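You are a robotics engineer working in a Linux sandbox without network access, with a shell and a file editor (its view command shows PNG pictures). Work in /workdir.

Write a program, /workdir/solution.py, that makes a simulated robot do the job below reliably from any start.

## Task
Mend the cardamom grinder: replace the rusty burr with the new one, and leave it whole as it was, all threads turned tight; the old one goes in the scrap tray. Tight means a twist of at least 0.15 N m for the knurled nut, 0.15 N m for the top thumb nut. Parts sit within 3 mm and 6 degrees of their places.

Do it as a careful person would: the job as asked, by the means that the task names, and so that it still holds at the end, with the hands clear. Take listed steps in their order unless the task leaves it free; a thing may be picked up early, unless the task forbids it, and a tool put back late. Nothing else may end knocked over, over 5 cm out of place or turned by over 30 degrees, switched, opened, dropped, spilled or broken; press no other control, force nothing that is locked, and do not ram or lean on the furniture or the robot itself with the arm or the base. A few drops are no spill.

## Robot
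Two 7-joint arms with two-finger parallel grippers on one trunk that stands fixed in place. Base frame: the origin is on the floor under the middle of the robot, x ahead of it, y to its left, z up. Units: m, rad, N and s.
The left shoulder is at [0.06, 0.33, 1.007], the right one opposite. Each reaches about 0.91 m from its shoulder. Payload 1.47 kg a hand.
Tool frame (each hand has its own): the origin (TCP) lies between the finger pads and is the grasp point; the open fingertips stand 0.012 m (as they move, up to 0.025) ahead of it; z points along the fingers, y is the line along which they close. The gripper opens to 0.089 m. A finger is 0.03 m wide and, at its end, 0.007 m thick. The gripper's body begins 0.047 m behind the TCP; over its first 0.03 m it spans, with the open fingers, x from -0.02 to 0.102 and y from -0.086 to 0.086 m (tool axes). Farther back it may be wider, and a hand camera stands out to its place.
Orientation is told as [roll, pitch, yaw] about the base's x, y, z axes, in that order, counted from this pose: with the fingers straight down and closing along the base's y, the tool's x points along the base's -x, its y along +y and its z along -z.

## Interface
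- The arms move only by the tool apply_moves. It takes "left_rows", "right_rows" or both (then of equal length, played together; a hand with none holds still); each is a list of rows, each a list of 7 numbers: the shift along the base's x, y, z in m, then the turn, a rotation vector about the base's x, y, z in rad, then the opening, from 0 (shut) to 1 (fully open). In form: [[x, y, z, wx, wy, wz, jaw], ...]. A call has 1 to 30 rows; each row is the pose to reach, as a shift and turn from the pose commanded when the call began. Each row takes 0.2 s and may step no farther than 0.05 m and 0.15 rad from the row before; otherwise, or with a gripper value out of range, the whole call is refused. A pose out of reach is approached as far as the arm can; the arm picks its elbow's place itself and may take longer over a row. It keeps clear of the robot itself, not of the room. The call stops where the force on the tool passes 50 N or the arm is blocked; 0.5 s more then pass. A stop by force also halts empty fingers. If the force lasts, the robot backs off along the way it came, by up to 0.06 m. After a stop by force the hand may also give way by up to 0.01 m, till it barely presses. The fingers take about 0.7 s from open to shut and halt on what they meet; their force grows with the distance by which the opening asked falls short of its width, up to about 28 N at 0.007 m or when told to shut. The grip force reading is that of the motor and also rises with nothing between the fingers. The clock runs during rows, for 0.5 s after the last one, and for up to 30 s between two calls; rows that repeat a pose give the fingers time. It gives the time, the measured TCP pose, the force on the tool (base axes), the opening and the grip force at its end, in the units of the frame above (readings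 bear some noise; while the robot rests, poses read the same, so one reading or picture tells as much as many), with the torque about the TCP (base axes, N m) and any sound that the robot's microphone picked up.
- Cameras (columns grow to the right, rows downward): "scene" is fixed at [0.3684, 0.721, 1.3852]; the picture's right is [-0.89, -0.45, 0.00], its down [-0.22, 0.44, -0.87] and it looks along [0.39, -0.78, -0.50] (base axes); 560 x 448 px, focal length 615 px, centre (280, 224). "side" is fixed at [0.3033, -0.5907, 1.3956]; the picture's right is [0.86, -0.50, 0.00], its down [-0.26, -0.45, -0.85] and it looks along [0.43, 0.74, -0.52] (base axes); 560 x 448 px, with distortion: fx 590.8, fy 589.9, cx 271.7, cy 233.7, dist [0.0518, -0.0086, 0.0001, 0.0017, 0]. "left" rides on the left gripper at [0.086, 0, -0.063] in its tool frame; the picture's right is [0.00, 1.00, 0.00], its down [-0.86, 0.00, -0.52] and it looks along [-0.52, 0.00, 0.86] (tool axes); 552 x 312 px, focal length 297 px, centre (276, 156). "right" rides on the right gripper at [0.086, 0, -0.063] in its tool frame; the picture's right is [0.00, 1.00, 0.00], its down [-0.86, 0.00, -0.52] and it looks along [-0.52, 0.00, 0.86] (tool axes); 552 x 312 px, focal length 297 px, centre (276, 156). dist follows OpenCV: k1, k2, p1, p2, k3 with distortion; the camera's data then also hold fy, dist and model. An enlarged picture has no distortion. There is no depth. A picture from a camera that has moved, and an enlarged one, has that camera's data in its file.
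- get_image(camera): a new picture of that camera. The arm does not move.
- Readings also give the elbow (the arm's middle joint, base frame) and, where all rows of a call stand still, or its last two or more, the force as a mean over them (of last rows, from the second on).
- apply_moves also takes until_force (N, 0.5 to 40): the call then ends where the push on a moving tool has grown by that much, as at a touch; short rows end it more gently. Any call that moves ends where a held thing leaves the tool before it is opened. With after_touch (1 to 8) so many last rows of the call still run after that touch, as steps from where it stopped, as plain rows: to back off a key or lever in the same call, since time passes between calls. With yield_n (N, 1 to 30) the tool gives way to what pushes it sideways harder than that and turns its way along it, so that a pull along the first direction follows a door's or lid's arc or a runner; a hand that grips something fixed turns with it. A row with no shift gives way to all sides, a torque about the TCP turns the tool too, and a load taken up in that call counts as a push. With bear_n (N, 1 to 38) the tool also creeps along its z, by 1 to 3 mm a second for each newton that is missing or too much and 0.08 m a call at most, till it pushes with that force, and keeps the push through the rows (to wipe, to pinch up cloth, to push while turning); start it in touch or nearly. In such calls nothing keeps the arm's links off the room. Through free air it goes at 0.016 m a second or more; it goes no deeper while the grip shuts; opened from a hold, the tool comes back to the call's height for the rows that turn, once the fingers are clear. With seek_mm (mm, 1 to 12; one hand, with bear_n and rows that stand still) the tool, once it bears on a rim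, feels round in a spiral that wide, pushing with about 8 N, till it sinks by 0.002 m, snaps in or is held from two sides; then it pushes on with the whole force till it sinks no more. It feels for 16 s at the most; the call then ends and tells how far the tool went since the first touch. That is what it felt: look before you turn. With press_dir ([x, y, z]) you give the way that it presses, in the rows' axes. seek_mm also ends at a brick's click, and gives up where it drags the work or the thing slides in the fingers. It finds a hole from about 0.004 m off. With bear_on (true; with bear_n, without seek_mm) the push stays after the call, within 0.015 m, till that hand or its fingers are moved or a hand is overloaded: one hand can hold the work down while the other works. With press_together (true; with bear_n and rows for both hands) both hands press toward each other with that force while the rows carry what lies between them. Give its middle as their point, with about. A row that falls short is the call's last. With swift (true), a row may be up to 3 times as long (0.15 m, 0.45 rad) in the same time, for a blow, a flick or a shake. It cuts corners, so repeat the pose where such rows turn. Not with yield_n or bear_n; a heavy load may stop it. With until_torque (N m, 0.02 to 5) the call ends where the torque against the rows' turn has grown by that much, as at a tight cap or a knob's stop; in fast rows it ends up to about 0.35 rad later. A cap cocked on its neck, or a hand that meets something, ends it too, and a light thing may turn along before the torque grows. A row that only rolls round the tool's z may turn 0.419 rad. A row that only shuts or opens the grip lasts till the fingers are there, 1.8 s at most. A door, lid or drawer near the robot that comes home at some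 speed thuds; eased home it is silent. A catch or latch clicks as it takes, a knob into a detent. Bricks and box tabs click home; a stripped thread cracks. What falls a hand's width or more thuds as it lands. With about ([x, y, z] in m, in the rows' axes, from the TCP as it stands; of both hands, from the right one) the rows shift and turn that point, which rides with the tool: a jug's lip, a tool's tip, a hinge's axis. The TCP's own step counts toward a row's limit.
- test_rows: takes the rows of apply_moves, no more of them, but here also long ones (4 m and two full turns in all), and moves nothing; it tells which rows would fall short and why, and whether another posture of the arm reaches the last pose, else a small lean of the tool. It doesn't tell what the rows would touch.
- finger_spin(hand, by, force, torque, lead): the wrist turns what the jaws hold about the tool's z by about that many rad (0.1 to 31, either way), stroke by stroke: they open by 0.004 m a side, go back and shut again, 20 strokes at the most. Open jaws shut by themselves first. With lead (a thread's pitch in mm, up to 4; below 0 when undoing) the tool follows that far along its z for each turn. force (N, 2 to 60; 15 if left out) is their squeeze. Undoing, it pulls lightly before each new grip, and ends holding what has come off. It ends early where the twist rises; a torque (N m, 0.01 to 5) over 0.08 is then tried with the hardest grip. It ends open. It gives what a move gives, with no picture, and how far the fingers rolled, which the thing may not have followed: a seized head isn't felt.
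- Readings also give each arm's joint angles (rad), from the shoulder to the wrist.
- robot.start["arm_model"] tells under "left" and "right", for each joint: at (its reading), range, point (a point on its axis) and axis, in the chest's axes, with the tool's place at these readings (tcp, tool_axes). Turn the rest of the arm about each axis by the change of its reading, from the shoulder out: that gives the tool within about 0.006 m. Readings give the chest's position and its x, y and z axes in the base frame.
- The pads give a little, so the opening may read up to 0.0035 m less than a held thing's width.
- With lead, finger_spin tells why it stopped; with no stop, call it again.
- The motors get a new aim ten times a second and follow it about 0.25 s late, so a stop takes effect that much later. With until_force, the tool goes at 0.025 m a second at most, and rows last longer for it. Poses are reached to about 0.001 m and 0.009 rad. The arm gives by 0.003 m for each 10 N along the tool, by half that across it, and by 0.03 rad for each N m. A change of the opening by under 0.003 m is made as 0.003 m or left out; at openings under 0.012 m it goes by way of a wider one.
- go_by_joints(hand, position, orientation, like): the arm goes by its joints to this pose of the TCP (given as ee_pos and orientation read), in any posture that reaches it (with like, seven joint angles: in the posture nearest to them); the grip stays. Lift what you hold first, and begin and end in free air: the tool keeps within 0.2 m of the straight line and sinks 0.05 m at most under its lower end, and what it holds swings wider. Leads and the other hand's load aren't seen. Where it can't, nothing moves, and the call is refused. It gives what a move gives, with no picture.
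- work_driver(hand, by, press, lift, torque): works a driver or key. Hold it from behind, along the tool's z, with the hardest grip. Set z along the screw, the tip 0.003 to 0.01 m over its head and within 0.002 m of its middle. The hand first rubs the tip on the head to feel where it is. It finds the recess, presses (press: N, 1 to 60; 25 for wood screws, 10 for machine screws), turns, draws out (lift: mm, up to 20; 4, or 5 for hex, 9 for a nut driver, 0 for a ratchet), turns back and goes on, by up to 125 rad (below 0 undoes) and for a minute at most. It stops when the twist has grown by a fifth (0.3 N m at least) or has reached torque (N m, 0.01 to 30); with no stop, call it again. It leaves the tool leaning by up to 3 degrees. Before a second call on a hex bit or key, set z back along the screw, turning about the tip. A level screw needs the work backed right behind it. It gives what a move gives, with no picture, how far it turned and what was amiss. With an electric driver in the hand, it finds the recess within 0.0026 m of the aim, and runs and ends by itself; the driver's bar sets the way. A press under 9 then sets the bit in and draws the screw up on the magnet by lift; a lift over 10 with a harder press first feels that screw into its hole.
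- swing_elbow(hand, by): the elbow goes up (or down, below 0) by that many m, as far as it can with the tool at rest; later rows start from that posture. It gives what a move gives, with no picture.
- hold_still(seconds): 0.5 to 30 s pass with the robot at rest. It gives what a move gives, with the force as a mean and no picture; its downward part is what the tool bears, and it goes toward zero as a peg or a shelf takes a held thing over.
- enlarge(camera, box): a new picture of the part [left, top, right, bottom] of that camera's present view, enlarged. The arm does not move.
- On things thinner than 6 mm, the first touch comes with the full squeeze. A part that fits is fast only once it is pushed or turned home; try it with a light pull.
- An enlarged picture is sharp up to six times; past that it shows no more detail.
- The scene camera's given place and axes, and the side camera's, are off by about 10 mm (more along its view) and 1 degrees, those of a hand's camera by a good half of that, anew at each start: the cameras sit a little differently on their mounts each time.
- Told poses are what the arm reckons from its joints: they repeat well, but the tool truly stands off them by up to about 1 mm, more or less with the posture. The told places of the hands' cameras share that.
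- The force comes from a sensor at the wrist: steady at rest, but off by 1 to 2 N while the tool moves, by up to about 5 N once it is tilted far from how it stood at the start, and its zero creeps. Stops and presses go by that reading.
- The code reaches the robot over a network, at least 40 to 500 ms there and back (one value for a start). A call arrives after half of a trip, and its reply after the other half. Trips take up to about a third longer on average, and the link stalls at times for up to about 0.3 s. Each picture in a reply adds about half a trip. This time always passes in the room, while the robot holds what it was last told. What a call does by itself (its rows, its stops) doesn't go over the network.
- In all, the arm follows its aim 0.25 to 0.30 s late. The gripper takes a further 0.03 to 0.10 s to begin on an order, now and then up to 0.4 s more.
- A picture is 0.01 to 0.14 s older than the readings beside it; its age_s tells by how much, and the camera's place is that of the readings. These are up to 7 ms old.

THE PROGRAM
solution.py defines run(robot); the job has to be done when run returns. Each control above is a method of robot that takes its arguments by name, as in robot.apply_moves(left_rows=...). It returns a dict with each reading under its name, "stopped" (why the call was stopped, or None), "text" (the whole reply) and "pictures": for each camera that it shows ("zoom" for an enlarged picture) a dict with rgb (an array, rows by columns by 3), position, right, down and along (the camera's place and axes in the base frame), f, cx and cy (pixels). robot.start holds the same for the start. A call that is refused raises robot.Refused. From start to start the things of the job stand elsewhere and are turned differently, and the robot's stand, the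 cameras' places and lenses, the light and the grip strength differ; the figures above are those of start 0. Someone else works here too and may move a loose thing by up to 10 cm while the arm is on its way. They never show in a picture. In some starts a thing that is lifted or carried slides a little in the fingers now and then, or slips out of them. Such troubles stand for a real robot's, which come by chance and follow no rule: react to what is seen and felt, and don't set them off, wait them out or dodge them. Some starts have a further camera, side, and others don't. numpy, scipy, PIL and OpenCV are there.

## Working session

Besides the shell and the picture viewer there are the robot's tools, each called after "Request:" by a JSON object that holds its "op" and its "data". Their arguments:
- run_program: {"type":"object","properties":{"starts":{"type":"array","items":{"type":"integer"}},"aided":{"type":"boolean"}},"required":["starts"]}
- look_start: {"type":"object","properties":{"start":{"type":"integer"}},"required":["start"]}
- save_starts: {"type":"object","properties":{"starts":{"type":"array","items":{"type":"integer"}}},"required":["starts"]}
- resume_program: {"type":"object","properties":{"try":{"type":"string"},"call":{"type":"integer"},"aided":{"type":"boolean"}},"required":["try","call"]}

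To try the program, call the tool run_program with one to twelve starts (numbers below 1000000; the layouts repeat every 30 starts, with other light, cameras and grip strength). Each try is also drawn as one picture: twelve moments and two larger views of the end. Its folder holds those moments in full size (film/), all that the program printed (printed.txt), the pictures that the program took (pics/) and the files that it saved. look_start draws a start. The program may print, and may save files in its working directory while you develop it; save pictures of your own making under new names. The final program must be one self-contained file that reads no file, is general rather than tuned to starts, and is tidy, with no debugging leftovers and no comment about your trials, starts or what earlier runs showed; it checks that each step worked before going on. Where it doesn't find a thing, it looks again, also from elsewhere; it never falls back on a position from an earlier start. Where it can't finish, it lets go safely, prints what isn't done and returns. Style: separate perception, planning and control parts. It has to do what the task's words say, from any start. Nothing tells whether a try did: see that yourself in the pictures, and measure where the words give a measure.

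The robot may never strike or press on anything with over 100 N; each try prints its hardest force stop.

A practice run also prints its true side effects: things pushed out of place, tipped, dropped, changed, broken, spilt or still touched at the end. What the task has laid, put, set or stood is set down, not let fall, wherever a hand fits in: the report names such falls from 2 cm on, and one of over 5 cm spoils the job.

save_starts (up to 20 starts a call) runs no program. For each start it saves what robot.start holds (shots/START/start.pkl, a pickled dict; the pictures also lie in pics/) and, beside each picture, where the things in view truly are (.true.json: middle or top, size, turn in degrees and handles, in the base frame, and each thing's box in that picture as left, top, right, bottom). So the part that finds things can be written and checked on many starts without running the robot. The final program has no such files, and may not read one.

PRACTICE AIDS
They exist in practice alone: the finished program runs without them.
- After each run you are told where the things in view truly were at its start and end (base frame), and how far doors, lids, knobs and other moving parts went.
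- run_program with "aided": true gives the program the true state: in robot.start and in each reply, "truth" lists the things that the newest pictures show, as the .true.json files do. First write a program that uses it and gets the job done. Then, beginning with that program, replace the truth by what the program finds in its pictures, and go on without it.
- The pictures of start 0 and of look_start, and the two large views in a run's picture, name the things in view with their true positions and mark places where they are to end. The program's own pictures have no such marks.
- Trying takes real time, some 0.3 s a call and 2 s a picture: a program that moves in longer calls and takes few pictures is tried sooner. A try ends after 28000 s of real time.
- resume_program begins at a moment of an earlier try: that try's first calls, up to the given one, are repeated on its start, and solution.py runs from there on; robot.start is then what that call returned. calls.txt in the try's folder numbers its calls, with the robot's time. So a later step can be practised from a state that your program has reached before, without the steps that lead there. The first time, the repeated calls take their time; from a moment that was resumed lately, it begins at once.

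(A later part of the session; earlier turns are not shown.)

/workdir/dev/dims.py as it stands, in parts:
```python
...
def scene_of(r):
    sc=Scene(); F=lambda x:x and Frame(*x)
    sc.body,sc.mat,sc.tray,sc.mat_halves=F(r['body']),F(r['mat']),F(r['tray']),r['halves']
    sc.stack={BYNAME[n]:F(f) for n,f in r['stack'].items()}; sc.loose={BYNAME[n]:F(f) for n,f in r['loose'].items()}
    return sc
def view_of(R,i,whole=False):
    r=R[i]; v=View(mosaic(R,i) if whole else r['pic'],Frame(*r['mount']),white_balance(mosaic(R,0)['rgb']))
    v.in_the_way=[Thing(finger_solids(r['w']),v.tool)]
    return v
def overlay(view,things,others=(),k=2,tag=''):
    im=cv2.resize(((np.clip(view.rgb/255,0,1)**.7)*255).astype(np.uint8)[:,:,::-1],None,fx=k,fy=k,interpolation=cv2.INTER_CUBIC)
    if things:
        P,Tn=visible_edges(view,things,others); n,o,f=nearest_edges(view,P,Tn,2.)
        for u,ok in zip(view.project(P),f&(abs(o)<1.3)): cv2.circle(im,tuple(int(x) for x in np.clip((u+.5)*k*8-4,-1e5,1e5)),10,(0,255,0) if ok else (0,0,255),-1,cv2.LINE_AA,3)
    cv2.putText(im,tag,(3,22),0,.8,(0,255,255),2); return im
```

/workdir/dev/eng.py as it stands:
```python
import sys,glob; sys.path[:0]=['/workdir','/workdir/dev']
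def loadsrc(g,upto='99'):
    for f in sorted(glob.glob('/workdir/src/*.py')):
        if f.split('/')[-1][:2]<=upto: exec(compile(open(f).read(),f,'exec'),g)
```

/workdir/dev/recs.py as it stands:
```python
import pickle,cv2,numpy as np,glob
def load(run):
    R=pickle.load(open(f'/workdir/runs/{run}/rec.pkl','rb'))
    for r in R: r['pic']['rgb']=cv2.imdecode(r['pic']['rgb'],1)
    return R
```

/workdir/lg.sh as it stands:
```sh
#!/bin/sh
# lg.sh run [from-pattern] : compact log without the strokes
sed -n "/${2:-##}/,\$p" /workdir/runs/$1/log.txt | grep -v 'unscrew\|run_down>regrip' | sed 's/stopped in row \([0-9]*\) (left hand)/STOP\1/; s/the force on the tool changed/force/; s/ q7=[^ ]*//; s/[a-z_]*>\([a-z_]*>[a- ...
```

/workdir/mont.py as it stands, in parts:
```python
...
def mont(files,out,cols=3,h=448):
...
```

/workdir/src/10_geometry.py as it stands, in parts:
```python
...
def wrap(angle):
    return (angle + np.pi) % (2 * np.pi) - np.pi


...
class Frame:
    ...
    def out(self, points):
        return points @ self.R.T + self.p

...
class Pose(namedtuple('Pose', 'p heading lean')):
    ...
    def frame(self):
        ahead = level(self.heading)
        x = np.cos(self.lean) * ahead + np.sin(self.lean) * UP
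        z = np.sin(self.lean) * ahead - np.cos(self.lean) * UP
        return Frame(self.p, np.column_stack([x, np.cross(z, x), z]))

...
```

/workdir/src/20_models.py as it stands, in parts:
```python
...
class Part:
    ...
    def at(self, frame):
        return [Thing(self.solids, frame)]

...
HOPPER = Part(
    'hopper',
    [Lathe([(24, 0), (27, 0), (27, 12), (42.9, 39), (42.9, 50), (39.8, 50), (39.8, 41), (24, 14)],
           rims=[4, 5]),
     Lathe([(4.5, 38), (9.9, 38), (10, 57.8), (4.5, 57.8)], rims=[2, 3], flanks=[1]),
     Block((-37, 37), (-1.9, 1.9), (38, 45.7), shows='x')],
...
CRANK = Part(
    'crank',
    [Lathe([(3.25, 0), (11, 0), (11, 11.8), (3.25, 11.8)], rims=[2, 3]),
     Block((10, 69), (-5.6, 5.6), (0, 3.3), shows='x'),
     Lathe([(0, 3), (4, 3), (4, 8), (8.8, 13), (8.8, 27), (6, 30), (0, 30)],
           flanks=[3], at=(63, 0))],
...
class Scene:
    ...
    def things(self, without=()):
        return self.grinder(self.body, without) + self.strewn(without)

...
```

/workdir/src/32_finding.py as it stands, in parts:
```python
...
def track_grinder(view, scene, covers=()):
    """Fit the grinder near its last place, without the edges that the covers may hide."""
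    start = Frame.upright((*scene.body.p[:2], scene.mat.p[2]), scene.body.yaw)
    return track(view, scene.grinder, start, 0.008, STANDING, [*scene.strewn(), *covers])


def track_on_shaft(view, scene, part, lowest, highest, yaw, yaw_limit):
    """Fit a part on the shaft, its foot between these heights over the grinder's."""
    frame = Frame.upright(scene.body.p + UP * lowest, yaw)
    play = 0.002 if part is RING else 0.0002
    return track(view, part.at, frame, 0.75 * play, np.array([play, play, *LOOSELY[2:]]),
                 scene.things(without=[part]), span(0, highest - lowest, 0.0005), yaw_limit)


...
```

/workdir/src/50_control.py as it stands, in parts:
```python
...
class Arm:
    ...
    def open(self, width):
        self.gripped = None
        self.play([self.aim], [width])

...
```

Request:
{"op": "run_program", "data": {"starts": [216,217,218,219,220,221,222,223,224,225,226,227]}}

```text
start 216: the program ran to its end; ended at 734 s after 342 calls; force stops 0; side effects: none; picture: runs/031_start216/film.png
truly, at the start (base frame, m): cardamom grinder body middle [0.688, 0.207, 0.82], turned -58.0 degrees; new burr middle [0.608, 0.08, 0.752], turned -18.0 degrees; grinding ring middle [0.688, 0.207, 0.816], turned -58.0 degrees; grinder hopper middle [0.688, 0.207, 0.842], turned -58.0 degrees; grinder crank middle [0.689, 0.176, 0.896], turned -88.0 degrees; knurled nut middle [0.688, 0.207, 0.876], turned -58.0 degrees; top thumb nut middle [0.688, 0.207, 0.903], turned -58.0 degrees; rusty burr middle [0.688, 0.207, 0.82], turned -58.0 degrees; scrap top [0.698, 0.039, 0.741], turned -91.0 degrees; dry tag middle [0.56, -0.268, 0.767], turned 0.0 degrees; clean tag middle [0.56, -0.308, 0.767], turned 0.0 degrees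; tag block middle [0.56, -0.288, 0.735], turned -90.0 degrees
truly, at the end (base frame, m): cardamom grinder body middle [0.69, 0.207, 0.82], turned -58.0 degrees; new burr middle [0.69, 0.207, 0.82], turned -5.0 degrees; grinding ring middle [0.69, 0.207, 0.816], turned -57.0 degrees; grinder hopper middle [0.69, 0.207, 0.842], turned -59.0 degrees; grinder crank middle [0.691, 0.177, 0.896], turned -88.0 degrees; knurled nut middle [0.69, 0.207, 0.876], turned 130.0 degrees; top thumb nut middle [0.69, 0.207, 0.903], turned 86.0 degrees; rusty burr middle [0.698, 0.04, 0.756], turned -65.0 degrees; scrap top [0.699, 0.039, 0.741], turned -91.0 degrees; clean tag middle [0.56, -0.308, 0.767], turned 0.0 degrees; dry tag middle [0.56, -0.268, 0.767], turned 0.0 degrees; tag block middle [0.56, -0.288, 0.735], turned -90.0 degrees
The thumb nut is tight: 0.22 N m.
The grinder is mended.
t =733.5

start 217: the program ran to its end; ended at 723 s after 341 calls; force stops 0; side effects: none; picture: runs/031_start217/film.png
truly, at the start (base frame, m): cardamom grinder body middle [0.63, 0.177, 0.82], turned -79.0 degrees; new burr middle [0.58, -0.014, 0.752], turned -38.0 degrees; grinding ring middle [0.63, 0.177, 0.816], turned -79.0 degrees; grinder hopper middle [0.63, 0.177, 0.842], turned -79.0 degrees; grinder crank middle [0.62, 0.148, 0.896], turned -109.0 degrees; knurled nut middle [0.63, 0.177, 0.876], turned -79.0 degrees; top thumb nut middle [0.63, 0.177, 0.903], turned -79.0 degrees; rusty burr middle [0.63, 0.177, 0.82], turned -79.0 degrees; scrap top [0.711, 0.004, 0.741], turned 139.0 degrees; small tea glass middle [0.56, 0.455, 0.764], turned -90.0 degrees
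truly, at the end (base frame, m): cardamom grinder body middle [0.631, 0.177, 0.82], turned -80.0 degrees; new burr middle [0.631, 0.177, 0.82], turned -38.0 degrees; grinding ring middle [0.631, 0.177, 0.816], turned -80.0 degrees; grinder hopper middle [0.63, 0.177, 0.842], turned -80.0 degrees; grinder crank middle [0.619, 0.149, 0.896], turned -114.0 degrees; knurled nut middle [0.631, 0.177, 0.876], turned 84.0 degrees; top thumb nut middle [0.631, 0.177, 0.903], turned 73.0 degrees; rusty burr middle [0.711, 0.005, 0.756], turned -85.0 degrees; scrap top [0.711, 0.004, 0.741], turned 139.0 degrees; clean tag middle [0.56, -0.408, 0.767], turned 0.0 degrees; dry tag middle [0.56, -0.368, 0.767], turned 0.0 degrees; tag block middle [0.56, -0.388, 0.735], turned -90.0 degrees
The thumb nut is tight: 0.20 N m.
The grinder is mended.
t =722.6

start 218: the program ran to its end; ended at 675 s after 339 calls; force stops 0; side effects: none; picture: runs/031_start218/film.png
truly, at the start (base frame, m): cardamom grinder body middle [0.694, 0.139, 0.82], turned -56.0 degrees; new burr middle [0.622, -0.139, 0.752], turned 96.0 degrees; grinding ring middle [0.694, 0.139, 0.816], turned -56.0 degrees; grinder hopper middle [0.694, 0.139, 0.842], turned -56.0 degrees; grinder crank middle [0.696, 0.108, 0.896], turned -86.0 degrees; knurled nut middle [0.694, 0.139, 0.876], turned -56.0 degrees; top thumb nut middle [0.694, 0.139, 0.903], turned -56.0 degrees; rusty burr middle [0.694, 0.139, 0.82], turned -56.0 degrees; scrap top [0.755, -0.13, 0.741], turned -90.0 degrees
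truly, at the end (base frame, m): cardamom grinder body middle [0.695, 0.138, 0.82], turned -56.0 degrees; new burr middle [0.695, 0.138, 0.82], turned 96.0 degrees; grinding ring middle [0.695, 0.138, 0.816], turned -57.0 degrees; grinder hopper middle [0.695, 0.138, 0.842], turned -56.0 degrees; grinder crank middle [0.697, 0.108, 0.896], turned -86.0 degrees; knurled nut middle [0.695, 0.138, 0.876], turned 124.0 degrees; top thumb nut middle [0.695, 0.138, 0.903], turned 78.0 degrees; rusty burr middle [0.755, -0.128, 0.756], turned -74.0 degrees; scrap top [0.755, -0.13, 0.741], turned -90.0 degrees; dry tag middle [0.61, -0.418, 0.767], turned 0.0 degrees; clean tag middle [0.61, -0.458, 0.767], turned 0.0 degrees
The thumb nut is tight: 0.22 N m.
The grinder is mended.
t =675.3

start 219: the program ran to its end; ended at 724 s after 366 calls; force stops 0; side effects: none; picture: runs/031_start219/film.png
truly, at the start (base frame, m): cardamom grinder body middle [0.706, 0.201, 0.82], turned -95.0 degrees; new burr middle [0.59, 0.11, 0.752], turned -128.0 degrees; grinding ring middle [0.706, 0.201, 0.816], turned -95.0 degrees; grinder hopper middle [0.706, 0.201, 0.842], turned -95.0 degrees; grinder crank middle [0.688, 0.176, 0.896], turned -125.0 degrees; knurled nut middle [0.706, 0.201, 0.876], turned -95.0 degrees; top thumb nut middle [0.706, 0.201, 0.903], turned -95.0 degrees; rusty burr middle [0.706, 0.201, 0.82], turned -95.0 degrees; scrap top [0.687, 0.008, 0.741], turned 23.0 degrees
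truly, at the end (base frame, m): cardamom grinder body middle [0.706, 0.201, 0.82], turned -96.0 degrees; new burr middle [0.706, 0.201, 0.82], turned -123.0 degrees; grinding ring middle [0.706, 0.202, 0.816], turned -97.0 degrees; grinder hopper middle [0.707, 0.201, 0.842], turned -99.0 degrees; grinder crank middle [0.689, 0.176, 0.896], turned -124.0 degrees; knurled nut middle [0.706, 0.201, 0.876], turned 85.0 degrees; top thumb nut middle [0.706, 0.201, 0.903], turned 112.0 degrees; rusty burr middle [0.689, 0.008, 0.756], turned -119.0 degrees; scrap top [0.687, 0.008, 0.741], turned 23.0 degrees; clean tag middle [0.56, -0.408, 0.767], turned 0.0 degrees; dry tag middle [0.56, -0.368, 0.767], turned 0.0 degrees; tag block middle [0.56, -0.388, 0.735], turned -90.0 degrees
The thumb nut is tight: 0.22 N m.
The grinder is mended.
t =724.1

start 220: the program ran to its end; ended at 732 s after 350 calls; force stops 0; side effects: none; picture: runs/031_start220/film.png
truly, at the start (base frame, m): cardamom grinder body middle [0.684, 0.108, 0.82], turned -45.0 degrees; new burr middle [0.579, -0.159, 0.752], turned -147.0 degrees; grinding ring middle [0.684, 0.108, 0.816], turned -45.0 degrees; grinder hopper middle [0.684, 0.108, 0.842], turned -45.0 degrees; grinder crank middle [0.692, 0.079, 0.896], turned -75.0 degrees; knurled nut middle [0.684, 0.108, 0.876], turned -45.0 degrees; top thumb nut middle [0.684, 0.108, 0.903], turned -45.0 degrees; rusty burr middle [0.684, 0.108, 0.82], turned -45.0 degrees; scrap top [0.702, -0.11, 0.741], turned -59.0 degrees
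truly, at the end (base frame, m): cardamom grinder body middle [0.683, 0.108, 0.82], turned -45.0 degrees; new burr middle [0.684, 0.108, 0.82], turned -133.0 degrees; grinding ring middle [0.684, 0.108, 0.816], turned -44.0 degrees; grinder hopper middle [0.683, 0.108, 0.842], turned -45.0 degrees; grinder crank middle [0.69, 0.079, 0.896], turned -78.0 degrees; knurled nut middle [0.683, 0.108, 0.876], turned 121.0 degrees; top thumb nut middle [0.683, 0.108, 0.903], turned 115.0 degrees; rusty burr middle [0.702, -0.108, 0.756], turned -59.0 degrees; scrap top [0.702, -0.11, 0.741], turned -59.0 degrees; dry tag middle [0.56, -0.468, 0.767], turned 0.0 degrees; clean tag middle [0.56, -0.508, 0.767], turned 0.0 degrees; tag block middle [0.56, -0.488, 0.735], turned -90.0 degrees
The thumb nut is tight: 0.24 N m.
The grinder is mended.
t =731.9

start 221: the program ran to its end; ended at 728 s after 348 calls; force stops 0; side effects: none; picture: runs/031_start221/film.png
truly, at the start (base frame, m): cardamom grinder body middle [0.7, 0.26, 0.82], turned -90.0 degrees; new burr middle [0.672, 0.111, 0.752], turned 35.0 degrees; grinding ring middle [0.7, 0.26, 0.816], turned -90.0 degrees; grinder hopper middle [0.7, 0.26, 0.842], turned -90.0 degrees; grinder crank middle [0.685, 0.233, 0.896], turned -120.0 degrees; knurled nut middle [0.7, 0.26, 0.876], turned -90.0 degrees; top thumb nut middle [0.7, 0.26, 0.903], turned -90.0 degrees; rusty burr middle [0.7, 0.26, 0.82], turned -90.0 degrees; scrap top [0.717, -0.004, 0.741], turned 11.0 degrees; scrap tray middle [0.717, -0.004, 0.748], turned 11.0 degrees
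truly, at the end (base frame, m): cardamom grinder body middle [0.701, 0.26, 0.82], turned -91.0 degrees; new burr middle [0.701, 0.26, 0.82], turned 59.0 degrees; grinding ring middle [0.702, 0.26, 0.816], turned -88.0 degrees; grinder hopper middle [0.702, 0.26, 0.842], turned -91.0 degrees; grinder crank middle [0.686, 0.234, 0.896], turned -122.0 degrees; knurled nut middle [0.701, 0.26, 0.876], turned 30.0 degrees; top thumb nut middle [0.701, 0.26, 0.903], turned 45.0 degrees; rusty burr middle [0.716, -0.003, 0.756], turned -118.0 degrees; scrap top [0.717, -0.004, 0.741], turned 11.0 degrees; clean tag middle [0.61, -0.358, 0.767], turned 0.0 degrees; dry tag middle [0.61, -0.318, 0.767], turned 0.0 degrees; tag block middle [0.61, -0.338, 0.735], turned -90.0 degrees
The thumb nut is tight: 0.30 N m.
The grinder is mended.
t =728.2

start 222: the program ran to its end; ended at 781 s after 348 calls; force stops 0; side effects: none; picture: runs/031_start222/film.png
truly, at the start (base frame, m): cardamom grinder body middle [0.692, 0.173, 0.82], turned -62.0 degrees; new burr middle [0.746, 0.028, 0.752], turned 100.0 degrees; grinding ring middle [0.692, 0.173, 0.816], turned -62.0 degrees; grinder hopper middle [0.692, 0.173, 0.842], turned -62.0 degrees; grinder crank middle [0.69, 0.143, 0.896], turned -92.0 degrees; knurled nut middle [0.692, 0.173, 0.876], turned -62.0 degrees; top thumb nut middle [0.692, 0.173, 0.903], turned -62.0 degrees; rusty burr middle [0.692, 0.173, 0.82], turned -62.0 degrees; scrap top [0.707, -0.074, 0.741], turned 23.0 degrees
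truly, at the end (base frame, m): cardamom grinder body middle [0.692, 0.173, 0.82], turned -63.0 degrees; new burr middle [0.693, 0.174, 0.82], turned 110.0 degrees; grinding ring middle [0.692, 0.173, 0.816], turned -59.0 degrees; grinder hopper middle [0.692, 0.173, 0.842], turned -63.0 degrees; grinder crank middle [0.692, 0.143, 0.896], turned -91.0 degrees; knurled nut middle [0.692, 0.173, 0.876], turned 80.0 degrees; top thumb nut middle [0.692, 0.173, 0.903], turned 85.0 degrees; rusty burr middle [0.706, -0.073, 0.756], turned -86.0 degrees; scrap top [0.707, -0.074, 0.741], turned 23.0 degrees; clean tag middle [0.61, -0.408, 0.767], turned 0.0 degrees; dry tag middle [0.61, -0.368, 0.767], turned 0.0 degrees; tag block middle [0.61, -0.388, 0.735], turned -90.0 degrees
The thumb nut is tight: 0.25 N m.
The grinder is mended.
t =781.0

start 223: the program ran to its end; ended at 680 s after 365 calls; force stops 0; side effects: none; picture: runs/031_start223/film.png
truly, at the start (base frame, m): cardamom grinder body middle [0.66, 0.075, 0.82], turned -49.0 degrees; new burr middle [0.588, -0.11, 0.752], turned -88.0 degrees; grinding ring middle [0.66, 0.075, 0.816], turned -49.0 degrees; grinder hopper middle [0.66, 0.075, 0.842], turned -49.0 degrees; grinder crank middle [0.666, 0.045, 0.896], turned -79.0 degrees; knurled nut middle [0.66, 0.075, 0.876], turned -49.0 degrees; top thumb nut middle [0.66, 0.075, 0.903], turned -49.0 degrees; rusty burr middle [0.66, 0.075, 0.82], turned -49.0 degrees; scrap top [0.668, -0.105, 0.741], turned -173.0 degrees; small tea glass middle [0.56, 0.355, 0.764], turned -90.0 degrees; small tea glass middle [0.65, 0.355, 0.764], turned -90.0 degrees; small tea glass middle [0.56, 0.44, 0.764], turned -90.0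 degrees; blue work board middle [0.668, 0.018, 0.731], turned -88.0 degrees
truly, at the end (base frame, m): cardamom grinder body middle [0.66, 0.076, 0.82], turned -49.0 degrees; new burr middle [0.66, 0.076, 0.82], turned -91.0 degrees; grinding ring middle [0.66, 0.076, 0.816], turned -48.0 degrees; grinder hopper middle [0.66, 0.076, 0.842], turned -50.0 degrees; grinder crank middle [0.665, 0.046, 0.896], turned -82.0 degrees; knurled nut middle [0.66, 0.076, 0.876], turned 161.0 degrees; top thumb nut middle [0.66, 0.076, 0.903], turned 114.0 degrees; rusty burr middle [0.668, -0.1, 0.756], turned -58.0 degrees; scrap top [0.668, -0.104, 0.741], turned -173.0 degrees; dry tag middle [0.56, -0.468, 0.767], turned 0.0 degrees; clean tag middle [0.56, -0.508, 0.767], turned 0.0 degrees; tag block middle [0.56, -0.488, 0.735], turned -90.0 degrees
The thumb nut is tight: 0.21 N m.
The grinder is mended.
t =679.9

start 224: the program ran to its end; ended at 667 s after 349 calls; force stops 0; side effects: none; picture: runs/031_start224/film.png
truly, at the start (base frame, m): cardamom grinder body middle [0.659, 0.142, 0.82], turned -68.0 degrees; new burr middle [0.58, -0.015, 0.752], turned -92.0 degrees; grinding ring middle [0.659, 0.142, 0.816], turned -68.0 degrees; grinder hopper middle [0.659, 0.142, 0.842], turned -68.0 degrees; grinder crank middle [0.655, 0.112, 0.896], turned -98.0 degrees; knurled nut middle [0.659, 0.142, 0.876], turned -68.0 degrees; top thumb nut middle [0.659, 0.142, 0.903], turned -68.0 degrees; rusty burr middle [0.659, 0.142, 0.82], turned -68.0 degrees; scrap top [0.684, -0.04, 0.741], turned 35.0 degrees; small tea glass middle [0.56, 0.455, 0.764], turned -90.0 degrees; blue work board middle [0.669, 0.107, 0.731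], turned -92.0 degrees
truly, at the end (base frame, m): cardamom grinder body middle [0.66, 0.141, 0.82], turned -68.0 degrees; new burr middle [0.66, 0.141, 0.82], turned -86.0 degrees; grinding ring middle [0.66, 0.141, 0.816], turned -66.0 degrees; grinder hopper middle [0.66, 0.14, 0.842], turned -68.0 degrees; grinder crank middle [0.657, 0.111, 0.896], turned -97.0 degrees; knurled nut middle [0.66, 0.141, 0.876], turned 78.0 degrees; top thumb nut middle [0.66, 0.141, 0.903], turned 75.0 degrees; rusty burr middle [0.682, -0.04, 0.756], turned -86.0 degrees; scrap top [0.684, -0.041, 0.741], turned 35.0 degrees; clean tag middle [0.56, -0.408, 0.767], turned 0.0 degrees; dry tag middle [0.56, -0.368, 0.767], turned 0.0 degrees; tag block middle [0.56, -0.388, 0.735], turned -90.0 degrees
The thumb nut is tight: 0.25 N m.
The grinder is mended.
t =666.6

start 225: the program ran to its end; ended at 845 s after 358 calls; force stops 0; side effects: none; picture: runs/031_start225/film.png
truly, at the start (base frame, m): cardamom grinder body middle [0.66, 0.154, 0.82], turned -98.0 degrees; new burr middle [0.64, -0.004, 0.752], turned -57.0 degrees; grinding ring middle [0.66, 0.154, 0.816], turned -98.0 degrees; grinder hopper middle [0.66, 0.154, 0.842], turned -98.0 degrees; grinder crank middle [0.641, 0.13, 0.896], turned -128.0 degrees; knurled nut middle [0.66, 0.154, 0.876], turned -98.0 degrees; top thumb nut middle [0.66, 0.154, 0.903], turned -98.0 degrees; rusty burr middle [0.66, 0.154, 0.82], turned -98.0 degrees; scrap top [0.751, -0.038, 0.741], turned -94.0 degrees
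truly, at the end (base frame, m): cardamom grinder body middle [0.659, 0.154, 0.82], turned -99.0 degrees; new burr middle [0.659, 0.154, 0.82], turned -49.0 degrees; grinding ring middle [0.659, 0.155, 0.816], turned -92.0 degrees; grinder hopper middle [0.659, 0.155, 0.842], turned -98.0 degrees; grinder crank middle [0.64, 0.131, 0.896], turned -130.0 degrees; knurled nut middle [0.659, 0.154, 0.876], turned 34.0 degrees; top thumb nut middle [0.659, 0.154, 0.903], turned 38.0 degrees; rusty burr middle [0.75, -0.038, 0.756], turned -112.0 degrees; scrap top [0.75, -0.038, 0.741], turned -94.0 degrees; clean tag middle [0.61, -0.358, 0.767], turned 0.0 degrees; dry tag middle [0.61, -0.318, 0.767], turned 0.0 degrees; tag block middle [0.61, -0.338, 0.735], turned -90.0 degrees
The thumb nut is tight: 0.27 N m.
The grinder is mended.
t =844.6

start 226: the program ran to its end; ended at 711 s after 351 calls; force stops 0; side effects: none; picture: runs/031_start226/film.png
truly, at the start (base frame, m): cardamom grinder body middle [0.699, 0.116, 0.82], turned -108.0 degrees; new burr middle [0.68, -0.042, 0.752], turned 28.0 degrees; grinding ring middle [0.699, 0.116, 0.816], turned -108.0 degrees; grinder hopper middle [0.699, 0.116, 0.842], turned -108.0 degrees; grinder crank middle [0.676, 0.096, 0.896], turned -138.0 degrees; knurled nut middle [0.699, 0.116, 0.876], turned -108.0 degrees; top thumb nut middle [0.699, 0.116, 0.903], turned -108.0 degrees; rusty burr middle [0.699, 0.116, 0.82], turned -108.0 degrees; scrap top [0.784, -0.077, 0.741], turned -87.0 degrees; small tea glass middle [0.61, 0.455, 0.764], turned -90.0 degrees
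truly, at the end (base frame, m): cardamom grinder body middle [0.698, 0.116, 0.82], turned -109.0 degrees; new burr middle [0.698, 0.116, 0.82], turned 47.0 degrees; grinding ring middle [0.698, 0.115, 0.816], turned -109.0 degrees; grinder hopper middle [0.698, 0.115, 0.842], turned -109.0 degrees; grinder crank middle [0.676, 0.095, 0.896], turned -137.0 degrees; knurled nut middle [0.698, 0.116, 0.876], turned 77.0 degrees; top thumb nut middle [0.698, 0.116, 0.903], turned 57.0 degrees; rusty burr middle [0.785, -0.076, 0.756], turned -125.0 degrees; scrap top [0.784, -0.077, 0.741], turned -87.0 degrees; clean tag middle [0.61, -0.408, 0.767], turned 0.0 degrees; dry tag middle [0.61, -0.368, 0.767], turned 0.0 degrees; tag block middle [0.61, -0.388, 0.735], turned -90.0 degrees
The thumb nut is tight: 0.26 N m.
The grinder is mended.
t =711.0

start 227: the program ran to its end; ended at 724 s after 344 calls; force stops 0; side effects: none; picture: runs/031_start227/film.png
truly, at the start (base frame, m): cardamom grinder body middle [0.693, 0.242, 0.82], turned -74.0 degrees; new burr middle [0.628, -0.024, 0.752], turned 64.0 degrees; grinding ring middle [0.693, 0.242, 0.816], turned -74.0 degrees; grinder hopper middle [0.693, 0.242, 0.842], turned -74.0 degrees; grinder crank middle [0.685, 0.212, 0.896], turned -104.0 degrees; knurled nut middle [0.693, 0.242, 0.876], turned -74.0 degrees; top thumb nut middle [0.693, 0.242, 0.903], turned -74.0 degrees; rusty burr middle [0.693, 0.242, 0.82], turned -74.0 degrees; scrap top [0.748, -0.022, 0.741], turned -92.0 degrees; dry tag middle [0.61, -0.318, 0.767], turned 0.0 degrees; scrap tray middle [0.748, -0.022, 0.748], turned -92.0 degrees; clean tag middle [0.61, -0.358, 0.767], turned 0.0 degrees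; tag block middle [0.61, -0.338, 0.735], turned -90.0 degrees
truly, at the end (base frame, m): cardamom grinder body middle [0.692, 0.242, 0.82], turned -75.0 degrees; new burr middle [0.692, 0.242, 0.82], turned 77.0 degrees; grinding ring middle [0.693, 0.242, 0.816], turned -75.0 degrees; grinder hopper middle [0.692, 0.243, 0.842], turned -75.0 degrees; grinder crank middle [0.686, 0.212, 0.896], turned -103.0 degrees; knurled nut middle [0.692, 0.242, 0.876], turned 69.0 degrees; top thumb nut middle [0.692, 0.242, 0.903], turned 74.0 degrees; rusty burr middle [0.748, -0.021, 0.756], turned -103.0 degrees; scrap top [0.748, -0.022, 0.741], turned -92.0 degrees; clean tag middle [0.61, -0.358, 0.767], turned 0.0 degrees; dry tag middle [0.61, -0.318, 0.767], turned 0.0 degrees; tag block middle [0.61, -0.338, 0.735], turned -90.0 degrees
The thumb nut is tight: 0.26 N m.
The grinder is mended.
t =724.4
```

```bash
cd /workdir; ls runs | grep 031 | wc -l; for r in runs/031_*; do echo "$r: $(grep -h '^Trouble\|^Stopped\|^The \(kn\|th\)' $r/log.txt | sed 's/The \(.*\) nut is tight/\1/' | tr '\n' ' ')"; done
```

```text
12
runs/031_start216: knurled: 0.57 N m. thumb: 0.22 N m. 
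runs/031_start217: knurled: 0.55 N m. thumb: 0.20 N m. 
runs/031_start218: knurled: 0.57 N m. thumb: 0.22 N m. 
runs/031_start219: knurled: 0.56 N m. Trouble with the thumb nut: it left the fingers. Trouble with the thumb nut: the jaws did not close on it. thumb: 0.22 N m. 
runs/031_start220: knurled: 0.57 N m. thumb: 0.24 N m. 
runs/031_start221: knurled: 0.50 N m. thumb: 0.30 N m. 
runs/031_start222: knurled: 0.58 N m. thumb: 0.25 N m. 
runs/031_start223: Trouble with the hopper: the place for it had changed. knurled: 0.55 N m. thumb: 0.21 N m. 
runs/031_start224: knurled: 0.62 N m. thumb: 0.25 N m. 
runs/031_start225: Trouble with the knurled nut: the jaws did not close on it. knurled: 0.57 N m. thumb: 0.27 N m. 
runs/031_start226: knurled: 0.55 N m. thumb: 0.26 N m. 
runs/031_start227: knurled: 0.46 N m. thumb: 0.26 N m. 
```

View /workdir/runs/031_start225/film.png

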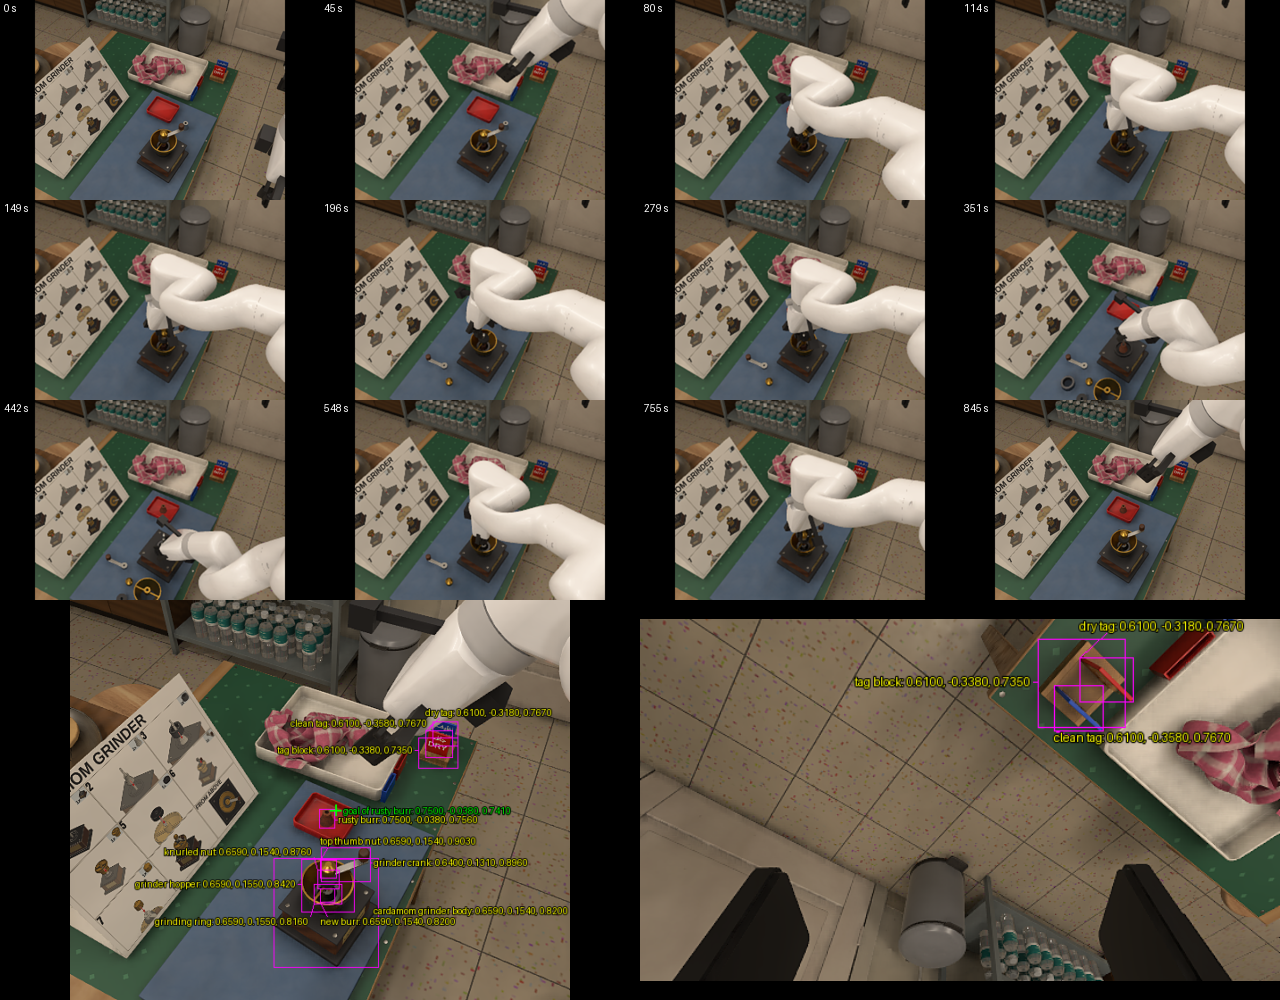

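```bash
cd /workdir; cat tr.sh; ./tr.sh 031_start225 8 14 190; echo ------; ./tr.sh 031_start219 8 22 190
```

```text
#!/bin/sh
# tr.sh RUN [before] [after] [width]: log round each trouble
./lg.sh $1 '.' ${4:-190} | grep -v 'pic[0-9]' | grep -B${2:-4} -A${3:-10} '^Trouble\|^Stopped\|out of sight'
 ~ body (array([.6583 .1547 .736 ]) np.float64(-98.4) np.float64(.1)) 
 ~ hopper stack (array([.6584 .1548 .812 ]) np.float64(81.5) np.float64(.2)) [-.1 . 76.1]
203 t=484.7 pick_up>travel r12 p=[.7149 .3455 .8307] F=[-.1 .2 -.5] Mz=.02 w=.0456 cpu=.6
 track sup=.91 n=92
 ~ knurled nut (array([.7147 .3455 .7357]) np.float64(.6) np.float64(.1)) 
205 t=486.7 pick_up>reach_down r2 p=[.7156 .3452 .7738] F=[-.4 -.2 -.5] Mz=.01 w=.0456 
206 t=488.5 reach_down>lower r4 p=[.7153 .3452 .7625] F=[-.4 .1 -.4] Mz=.01 w=.0456 
207 t=490.1 pick_up>shut_on r1 p=[.7153 .3452 .7625] F=[-.4 .0 -.4] Mz=.01 w=.0 
Trouble with the knurled nut: the jaws did not close on it.
208 t=491.6 recover>open r1 p=[.7153 .3452 .7625] F=[-.4 .0 -.4] Mz=.01 w=.046 
209 t=493.0 recover>rise r2 p=[.7148 .3447 .7958] F=[-.5 .1 -.5] Mz=.01 w=.046 
210 t=497.1 overviews>travel r15 p=[.5962 .155 1.2369] F=[-.1 .0 -1.4] Mz=.01 w=.0887 
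 track sup=.81 n=710
 track sup=.95 n=86
 track sup=.88 n=95
 track sup=.88 n=59
 track sup=.11 n=94
 find_loose sup=.94 n=94
 pick (array([.631 .348 .762]) np.float64(-.18) .0 .033 True)
 ~ body (array([.6588 .1552 .7358]) np.float64(-98.4) np.float64(.0)) 
 ~ knurled nut (array([.6312 .348 .7358]) np.float64(-10.3) np.float64(.0)) 
215 t=504.6 pick_up>travel r14 p=[.6319 .3463 .8306] F=[-.1 -.8 -1.1] Mz=.02 w=.046 cpu=1.0
 track sup=.93 n=92
------
 track sup=.92 n=85
 ~ thumb nut (array([.7183 .3329 .7355]) np.float64(36.1) np.float64(.1)) 
272 t=546.8 pick_up>reach_down r2 p=[.7176 .3328 .7861] F=[.5 -.2 -.2] Mz=-.01 w=.038 
273 t=549.1 reach_down>lower r8 p=[.7179 .3327 .764] F=[-.1 -.3 -.3] Mz=-.01 w=.038 
274 t=550.2 pick_up>shut_on r1 p=[.7178 .3328 .7637] F=[.0 .0 -.3] Mz=-.01 w=.024 
 ~ load thumb nut [ . . 26.9] (array([.7184 .3328 .7355]) np.float64(36.2) np.float64(.1))
275 t=551.7 fit>pick_up r4 p=[.7182 .3329 .8142] F=[.0 -.2 -.6] Mz=-.01 w=.0212 
276 t=552.4 put_on>travel r10 p=[.7173 .3301 .8166] F=[.3 -.2 -.6] Mz=-.02 w=.0 STOP1: the held thing left the tool; 
Trouble with the thumb nut: it left the fingers.
277 t=553.7 recover>open r1 p=[.7173 .3302 .8164] F=[.4 -.3 -.7] Mz=-.02 w=.0368 
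278 t=556.1 sight_on_shaft>travel r8 p=[.7052 .2 .9448] F=[.1 -.2 -.3] Mz=-.01 w=.0368 
 track sup=.85 n=476
 track sup=.14 n=85
 track sup=.15 n=85
 ~ body (array([.7062 .2007 .7355]) np.float64(-95.3) np.float64(.0)) 
280 t=559.4 overviews>travel r11 p=[.5583 .1114 1.238] F=[.5 .1 -.8] Mz=-.02 w=.0884 
 track sup=.88 n=649
 track sup=.98 n=59
 find_loose sup=.97 n=86
 pick (array([.72 .327 .762]) np.float64(.73) .0 .024 True)
 ~ body (array([.7054 .2007 .7358]) np.float64(-95.4) np.float64(.0)) 
 ~ thumb nut (array([.7204 .3271 .7358]) np.float64(-18.0) np.float64(.0)) 
285 t=565.4 pick_up>travel r16 p=[.7202 .3276 .8312] F=[.1 -.3 -.7] Mz=-.02 w=.0364 cpu=1.2
 track sup=.98 n=85
 ~ thumb nut (array([.7222 .3271 .7356]) np.float64(-18.0) np.float64(.1)) 
287 t=566.8 pick_up>reach_down r2 p=[.7213 .3273 .7861] F=[.7 .1 .0] Mz=-.02 w=.0364 
288 t=569.1 reach_down>lower r8 p=[.7209 .3279 .7633] F=[-.1 -.1 -.4] Mz=-.01 w=.0364 
289 t=570.2 pick_up>shut_on r1 p=[.7209 .3278 .7635] F=[.1 -.1 -.7] Mz=-.01 w=.0 
Trouble with the thumb nut: the jaws did not close on it.
290 t=571.3 recover>open r1 p=[.7209 .3278 .7635] F=[.1 -.3 -.6] Mz=-.01 w=.0368 
291 t=572.4 recover>rise r2 p=[.7208 .3274 .8008] F=[.1 -.1 -.9] Mz=-.01 w=.0368 
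292 t=576.7 overviews>travel r17 p=[.5584 .1113 1.2377] F=[.2 .3 -.7] Mz=-.03 w=.0884 
 track sup=.88 n=649
 track sup=.97 n=59
 track sup=.00 n=86
 find_loose sup=.99 n=86
 pick (array([.64 .327 .762]) np.float64(-.34) .0 .024 True)
 ~ body (array([.7054 .2001 .7358]) np.float64(-95.4) np.float64(.0)) 
 ~ thumb nut (array([.64 .3271 .7357]) np.float64(-19.5) np.float64(.0)) 
297 t=582.3 pick_up>travel r15 p=[.6396 .3278 .8318] F=[.5 -.3 -.1] Mz=.0 w=.0372 cpu=1.1
 track sup=.95 n=85
 ~ thumb nut (array([.641 .3286 .7356]) np.float64(-19.5) np.float64(.1)) 
299 t=583.7 pick_up>reach_down r2 p=[.6406 .329 .7864] F=[.2 -.1 .1] Mz=.0 w=.0372 
300 t=586.0 reach_down>lower r8 p=[.6399 .329 .7637] F=[.1 -.1 -.3] Mz=-.02 w=.0372 
301 t=587.3 pick_up>shut_on r1 p=[.6398 .3289 .7629] F=[.1 .1 .0] Mz=-.01 w=.0236 
 ~ load thumb nut [ .7 -. 26.2] (array([.6409 .3284 .7356]) np.float64(-19.5) np.float64(.1))
302 t=588.8 fit>pick_up r4 p=[.6394 .3287 .8127] F=[.3 .0 -1.3] Mz=-.02 w=.0236 
303 t=591.7 put_on>travel r10 p=[.7041 .201 .9441] F=[.4 .2 -1.4] Mz=-.02 w=.0236 
 track sup=.73 n=51
 track sup=.80 n=505
 ~ body (array([.7064 .2003 .7356]) np.float64(-95.1) np.float64(.0)) 
```

```bash
cd /workdir; cat > dev/t_yaw.py <<'EOF'
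"estimated yaw of crank and hopper against the body, after each look, less that at the start"
import sys,glob,pickle,numpy as np,os
from dims import *
for run in sorted(sum((glob.glob(f'/workdir/runs/{a}*') for a in sys.argv[1:]),[])):
    try: R=load(os.path.basename(run))
    except Exception: continue
    S=pickle.load(open(run+'/snaps.pkl','rb')); y0=S[list(S)[0]]['yaws']; out=[]
    for part,key in ((HOPPER,'fit hopper'),(CRANK,'fit crank')):
        if key not in S: continue
        row=[]
        for i,r in enumerate(R):
            if r['n']>S[key]['n'] and r['tag'].endswith('sight_on_shaft') and part.name in r['stack']:
                sc=scene_of(r); v=view_of(R,i); sc.body=track_grinder(v,sc).frame; st=sc.stack[part]
                f=track_on_shaft(v,sc,part,part.seat-.002,part.seat+.004,sc.body.yaw+st.yaw,.3)
                e=(f.frame.yaw-sc.body.yaw-y0[part.name]+part.period/2)%part.period-part.period/2
                row.append(f"{np.degrees(e):5.1f}{'y' if 'yaw_error' in r['tag'] else ' '}({f.support:.1f})")
        out.append(part.name[0]+' '+' '.join(row[:3]+row[3:][-1:]))
    print(run[-3:],f"{np.degrees(y0['crank']):.1f} {np.degrees(wrap(2*y0['hopper'])/2):.1f}",' | '.join(out))
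EOF
cd dev; python3 t_yaw.py 031 027; cat x_inj.py
```

```text
102 -30.3 -0.2 h  -0.0 (1.0)   0.7y(1.0)   0.8 (1.0)   0.8 (1.0) | c   8.4 (1.0)   5.9y(1.0)   2.8 (1.0)
103 -30.1 -0.1 h   0.4 (0.9)   0.5y(1.0)   0.5 (1.0)   0.5 (0.9) | c   8.4 (1.0)   6.6y(1.0)   3.2 (1.0)
104 -30.4 -0.1 h  -0.7 (1.0)  -0.5y(1.0)  -0.5 (1.0)  -0.5 (0.9) | c   8.2 (1.0)   4.6y(0.7)   4.1 (0.5)
105 -29.8 -0.2 h  -0.2 (1.0)  -0.1y(1.0)  -0.6 (1.0)  -0.6 (1.0) | c   7.1 (0.9)   0.8y(0.9)  -2.0 (0.9)
106 -29.9 0.1 h   0.2 (1.0)   0.2y(1.0)  -0.2 (1.0)  -0.3 (1.0) | c   9.0 (1.0)   6.7y(0.8)   6.7y(0.9)   5.0 (0.6)
107 -30.2 -0.3 
108 -30.2 0.2 h  -1.1 (0.9)  -1.1y(1.0)  -0.8 (1.0)  -1.0 (1.0) | c   7.6 (0.9)   4.3y(0.8)   0.5 (0.8)
109 149.8 -0.2 h   0.4 (1.0)   0.2y(1.0)  -0.1 (1.0)  -0.1 (1.0) | c   8.3 (1.0)   5.5y(0.8)   2.5 (0.8)
110 -30.3 -0.1 h   0.4 (1.0)   0.4y(1.0)   0.4 (1.0)   0.6 (0.9) | c   7.4 (1.0)   4.0y(1.0)   1.1 (1.0)
111 150.7 -0.1 h  -0.4 (1.0)  -0.4y(1.0)  -0.7 (1.0)  -0.6 (1.0) | c   7.3 (0.9)   3.2y(0.7)   0.5 (0.6)
112 -30.0 -0.0 h   0.0 (0.9)   0.6y(1.0)   0.4 (1.0)   0.3 (1.0) | c   7.0 (0.9)   3.5y(0.9)   5.0 (0.5)
113 -30.0 -0.2 h 
216 149.8 0.0 h  -0.0 (1.0)  -0.1y(1.0)   0.1 (1.0)   0.2 (0.9) | c   8.1 (1.0)   6.1y(0.8)   2.9 (0.9)
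217 150.0 -0.0 h  -0.4 (1.0)  -0.4y(1.0)  -0.4 (1.0)  -0.4 (1.0) | c   8.2 (1.0)   1.6y(0.8)  -2.0 (0.8)
218 149.8 0.0 h  -0.2 (1.0)  -0.1y(1.0)   0.1 (1.0)   0.0 (1.0) | c   8.8 (1.0)   5.3y(0.9)   2.3 (0.9)
219 -29.8 -0.2 h  -5.1 (1.0)  -2.6y(1.0)  -3.1 (1.0)  -3.0 (1.0) | c   8.9 (0.9)  11.9 (0.8)   6.2y(0.9)   2.5 (0.9)
220 -30.2 -0.2 h   0.1 (1.0)   0.3y(1.0)   0.4 (1.0)   0.5 (0.9) | c   8.5 (1.0)   1.7y(0.9)  -1.1 (1.0)
221 -30.0 -0.1 h  -0.5 (1.0)  -0.4y(1.0)  -0.5 (1.0)  -0.4 (1.0) | c   7.0 (1.0)   3.1y(0.8)   3.3 (0.4)
222 -30.2 -0.2 h   0.0 (1.0)  -0.1y(1.0)  -0.1 (1.0)  -0.1 (1.0) | c   8.8 (1.0)   7.0y(0.8)   4.1 (0.9)
223 -30.2 -0.2 h  -0.2 (1.0)  -0.0y(1.0)  -0.0 (1.0)  -0.0 (1.0) | c   8.0 (1.0)   1.5y(0.8)  -1.9 (1.0)
224 -30.0 -0.2 h   0.2 (1.0)   0.3y(1.0)   0.4 (1.0)   0.3 (1.0) | c   8.2 (1.0)   6.5y(0.8)   5.1 (0.5)
225 -30.7 -0.0 h  -0.1 (0.9)   0.1y(1.0)   0.3 (1.0)   0.5 (1.0) | c   7.7 (0.9)   5.0y(0.8)   2.7 (0.5)
226 -29.9 0.0 h   0.3 (1.0)   0.2y(1.0)  -0.1 (1.0)  -0.0 (1.0) | c   8.4 (1.0)   5.8y(0.8)   7.0 (0.5)
227 -30.1 -0.2 h   0.0 (1.0)  -0.0y(1.0)   0.2 (1.0)   0.1 (1.0) | c   7.9 (1.0)   6.5y(0.8)   3.5 (1.0)

_inj = {}
def _key(j): return _inj.setdefault('key', tuple(float(x) for x in np.round(j.arm.robot.T[_NAME[None]]['centre'][:2], 2)))
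_OFF = {(0.73, 0.14): {'hopper': .25, 'crank': .2}, (0.71, 0.1): {'hopper': -.2, 'crank': -.25}}
_put_on = Job.put_on
def _put_on2(j, yaw):
    p = j.load.part; off = _OFF.get(_key(j), {}).get(p.name, 0.0); print('INJ', p.name, off)
    _inj['shift'] = p not in _inj; _inj[p] = 1
    return _put_on(j, yaw + off)
Job.put_on = _put_on2
_sg = Job.sight_grinder
def _sg2(j, view):
    _sg(j, view)
    if _inj.pop('shift', 0):
        d = {RING: 3.0, KNURLED_NUT: 2.0}.get(j.load.part, 1.8) * MM * level(len(_inj) * 2.1); print('INJ shift', d * 1e3); j.scene.body = j.scene.body.moved(d)
Job.sight_grinder = _sg2
_work = Job.work
def _drop(j, spot, ground):
    a, sc, part = j.arm, j.scene, j.load.part
    heading = easiest(spot.yaw - j.load.askew, spot.foot)
    pose = j.load.resting_pose(spot.foot, heading); j.travel(pose.shifted(UP * .075))
    foot = (a.aim.frame * j.load.in_hand).out(part.middle)
    tipped = Pose(np.zeros(3), heading, 1.0 if pose.lean < .4 else -.3); tipped = tipped.shifted(foot - (tipped.frame * j.load.in_hand).out(part.middle) - UP * .025)
    j.travel(tipped); j.let_go(); j.rise(a.aim.p[2] + .05); j.look(spot.foot, .12)
    c = np.array(a.robot.T[_NAME[part]]['centre']); sc.loose[part] = Frame.upright((*(c - _C[part])[:2], sc.mat.p[2]))
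def _work2(j):
    if _key(j) in _OFF: return _work(j)
    j.get_bearings(); sc = j.scene
    for v in j.overviews(): pass
    Job.set_down = _drop
    for part in (*reversed(ABOVE_BURR), RUSTY_BURR, NEW_BURR):
        try: j.take(part); j.park()
        except (Mishap, Stuck) as e: print('Trouble', part.name, e); j.load = None; j.rise()
    for v in j.overviews(): pass
    for part in _PN.values():
        c = np.array(j.arm.robot.T[_NAME[part]]['centre']); print('The', part.name, c, j.arm.robot.T[_NAME[part]]['tilt'])
        if c[2] < .7: continue
        for h, lean in ((0.0, 0.0), (0.9, .55)):
            try: j.travel(Pose(c + UP * .10, azimuth(c) + h, lean), .05); j.look(c, .06)
            except Mishap as e: print('x', e)
Job.work = _work2
```

```bash
cd /workdir/dev; cat > t_yaw2.py <<'EOF'
from dims import *
import glob,os
ims=[]
for run in sorted(glob.glob('/workdir/runs/027*')):
    try: R=load(os.path.basename(run))
    except Exception: continue
    S=pickle.load(open(run+'/snaps.pkl','rb')); y0=S[list(S)[0]]['yaws']; row=[]; part=CRANK
    if 'fit crank' not in S: continue
    for i,r in enumerate(R):
        if r['n']>S['fit crank']['n'] and part.name in r['stack'] and (r['tag'].endswith('sight_on_shaft') or i==len(R)-4):
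            whole=i==len(R)-4
            sc=scene_of(r); v=view_of(R,i,whole); sc.body=track_grinder(v,sc).frame; st=sc.stack[part]
            f=track_on_shaft(v,sc,part,part.seat-.002,part.seat+.004,sc.body.yaw+st.yaw,.3)
            e=wrap(f.frame.yaw-sc.body.yaw-y0[part.name]); T=r['T']; t=T['grinder crank']; b=T['cardamom grinder body']
            te=(t['yaw']-b['yaw']+30+180)%360-180
            row.append(f"{np.degrees(e):5.1f}/{te:4.1f} s{f.support:.1f} t{np.degrees(f.frame.tilt):.1f}/{t['tilt']}")
            if len(row)==3 and len(ims)<6: ims.append(overlay(v,part.at(f.frame),sc.things([part]),k=1))
    print(run[-3:],' | '.join(row))
mont(ims,'/tmp/a.png',3,280)
EOF
python3 t_yaw2.py
```

```text
102   8.4/ 8.0 s1.0 t4.5/7 |   5.9/ 5.0 s1.0 t0.1/0 |   2.8/ 2.0 s1.0 t1.6/0 |   3.5/ 2.0 s0.7 t1.6/0
103   8.4/ 9.0 s1.0 t4.3/7 |   6.6/ 6.0 s1.0 t0.6/0 |   3.2/ 2.0 s1.0 t1.6/0 |   3.1/ 2.0 s0.9 t0.5/0
104   8.2/ 7.0 s1.0 t4.4/7 |   4.6/ 2.0 s0.7 t1.0/0 |   4.1/-1.0 s0.5 t1.2/0 |   1.1/-1.0 s0.9 t0.2/0
105   7.1/ 8.0 s0.9 t5.3/8 |   0.8/ 2.0 s0.9 t1.5/0 |  -2.0/-2.0 s0.9 t0.7/0 |  -1.3/-2.0 s0.9 t0.3/0
106   9.0/10.0 s1.0 t4.4/7 |   6.7/ 6.0 s0.8 t0.5/0 |   6.7/ 7.0 s0.9 t0.3/1 |   4.5/ 5.0 s1.0 t0.3/1 |   4.0/ 4.0 s0.9 t0.4/0 |   5.0/ 1.0 s0.6 t0.7/0 |   0.6/ 1.0 s0.8 t0.7/0
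108   7.6/ 8.0 s0.9 t4.7/7 |   4.3/ 3.0 s0.8 t0.6/0 |   0.5/ 0.0 s0.8 t1.3/0 |   2.4/ 0.0 s0.7 t0.1/0
109   8.3/ 8.0 s1.0 t5.2/7 |   5.5/ 4.0 s0.8 t0.4/0 |   2.5/ 0.0 s0.8 t2.3/0 |   1.6/ 0.0 s0.9 t0.6/0
110   7.4/ 7.0 s1.0 t4.5/7 |   4.0/ 3.0 s1.0 t0.4/0 |   1.1/-1.0 s1.0 t2.0/0 |   1.2/-1.0 s0.9 t0.6/0
111   7.3/ 8.0 s0.9 t4.7/7 |   3.2/ 3.0 s0.7 t0.5/0 |   0.5/-1.0 s0.6 t2.0/0 |  -1.2/-1.0 s1.0 t0.9/0
112   7.0/ 8.0 s0.9 t4.9/7 |   3.5/ 4.0 s0.9 t0.6/0 |   5.0/ 0.0 s0.5 t1.7/0 |  -0.0/ 0.0 s0.8 t1.2/0
```

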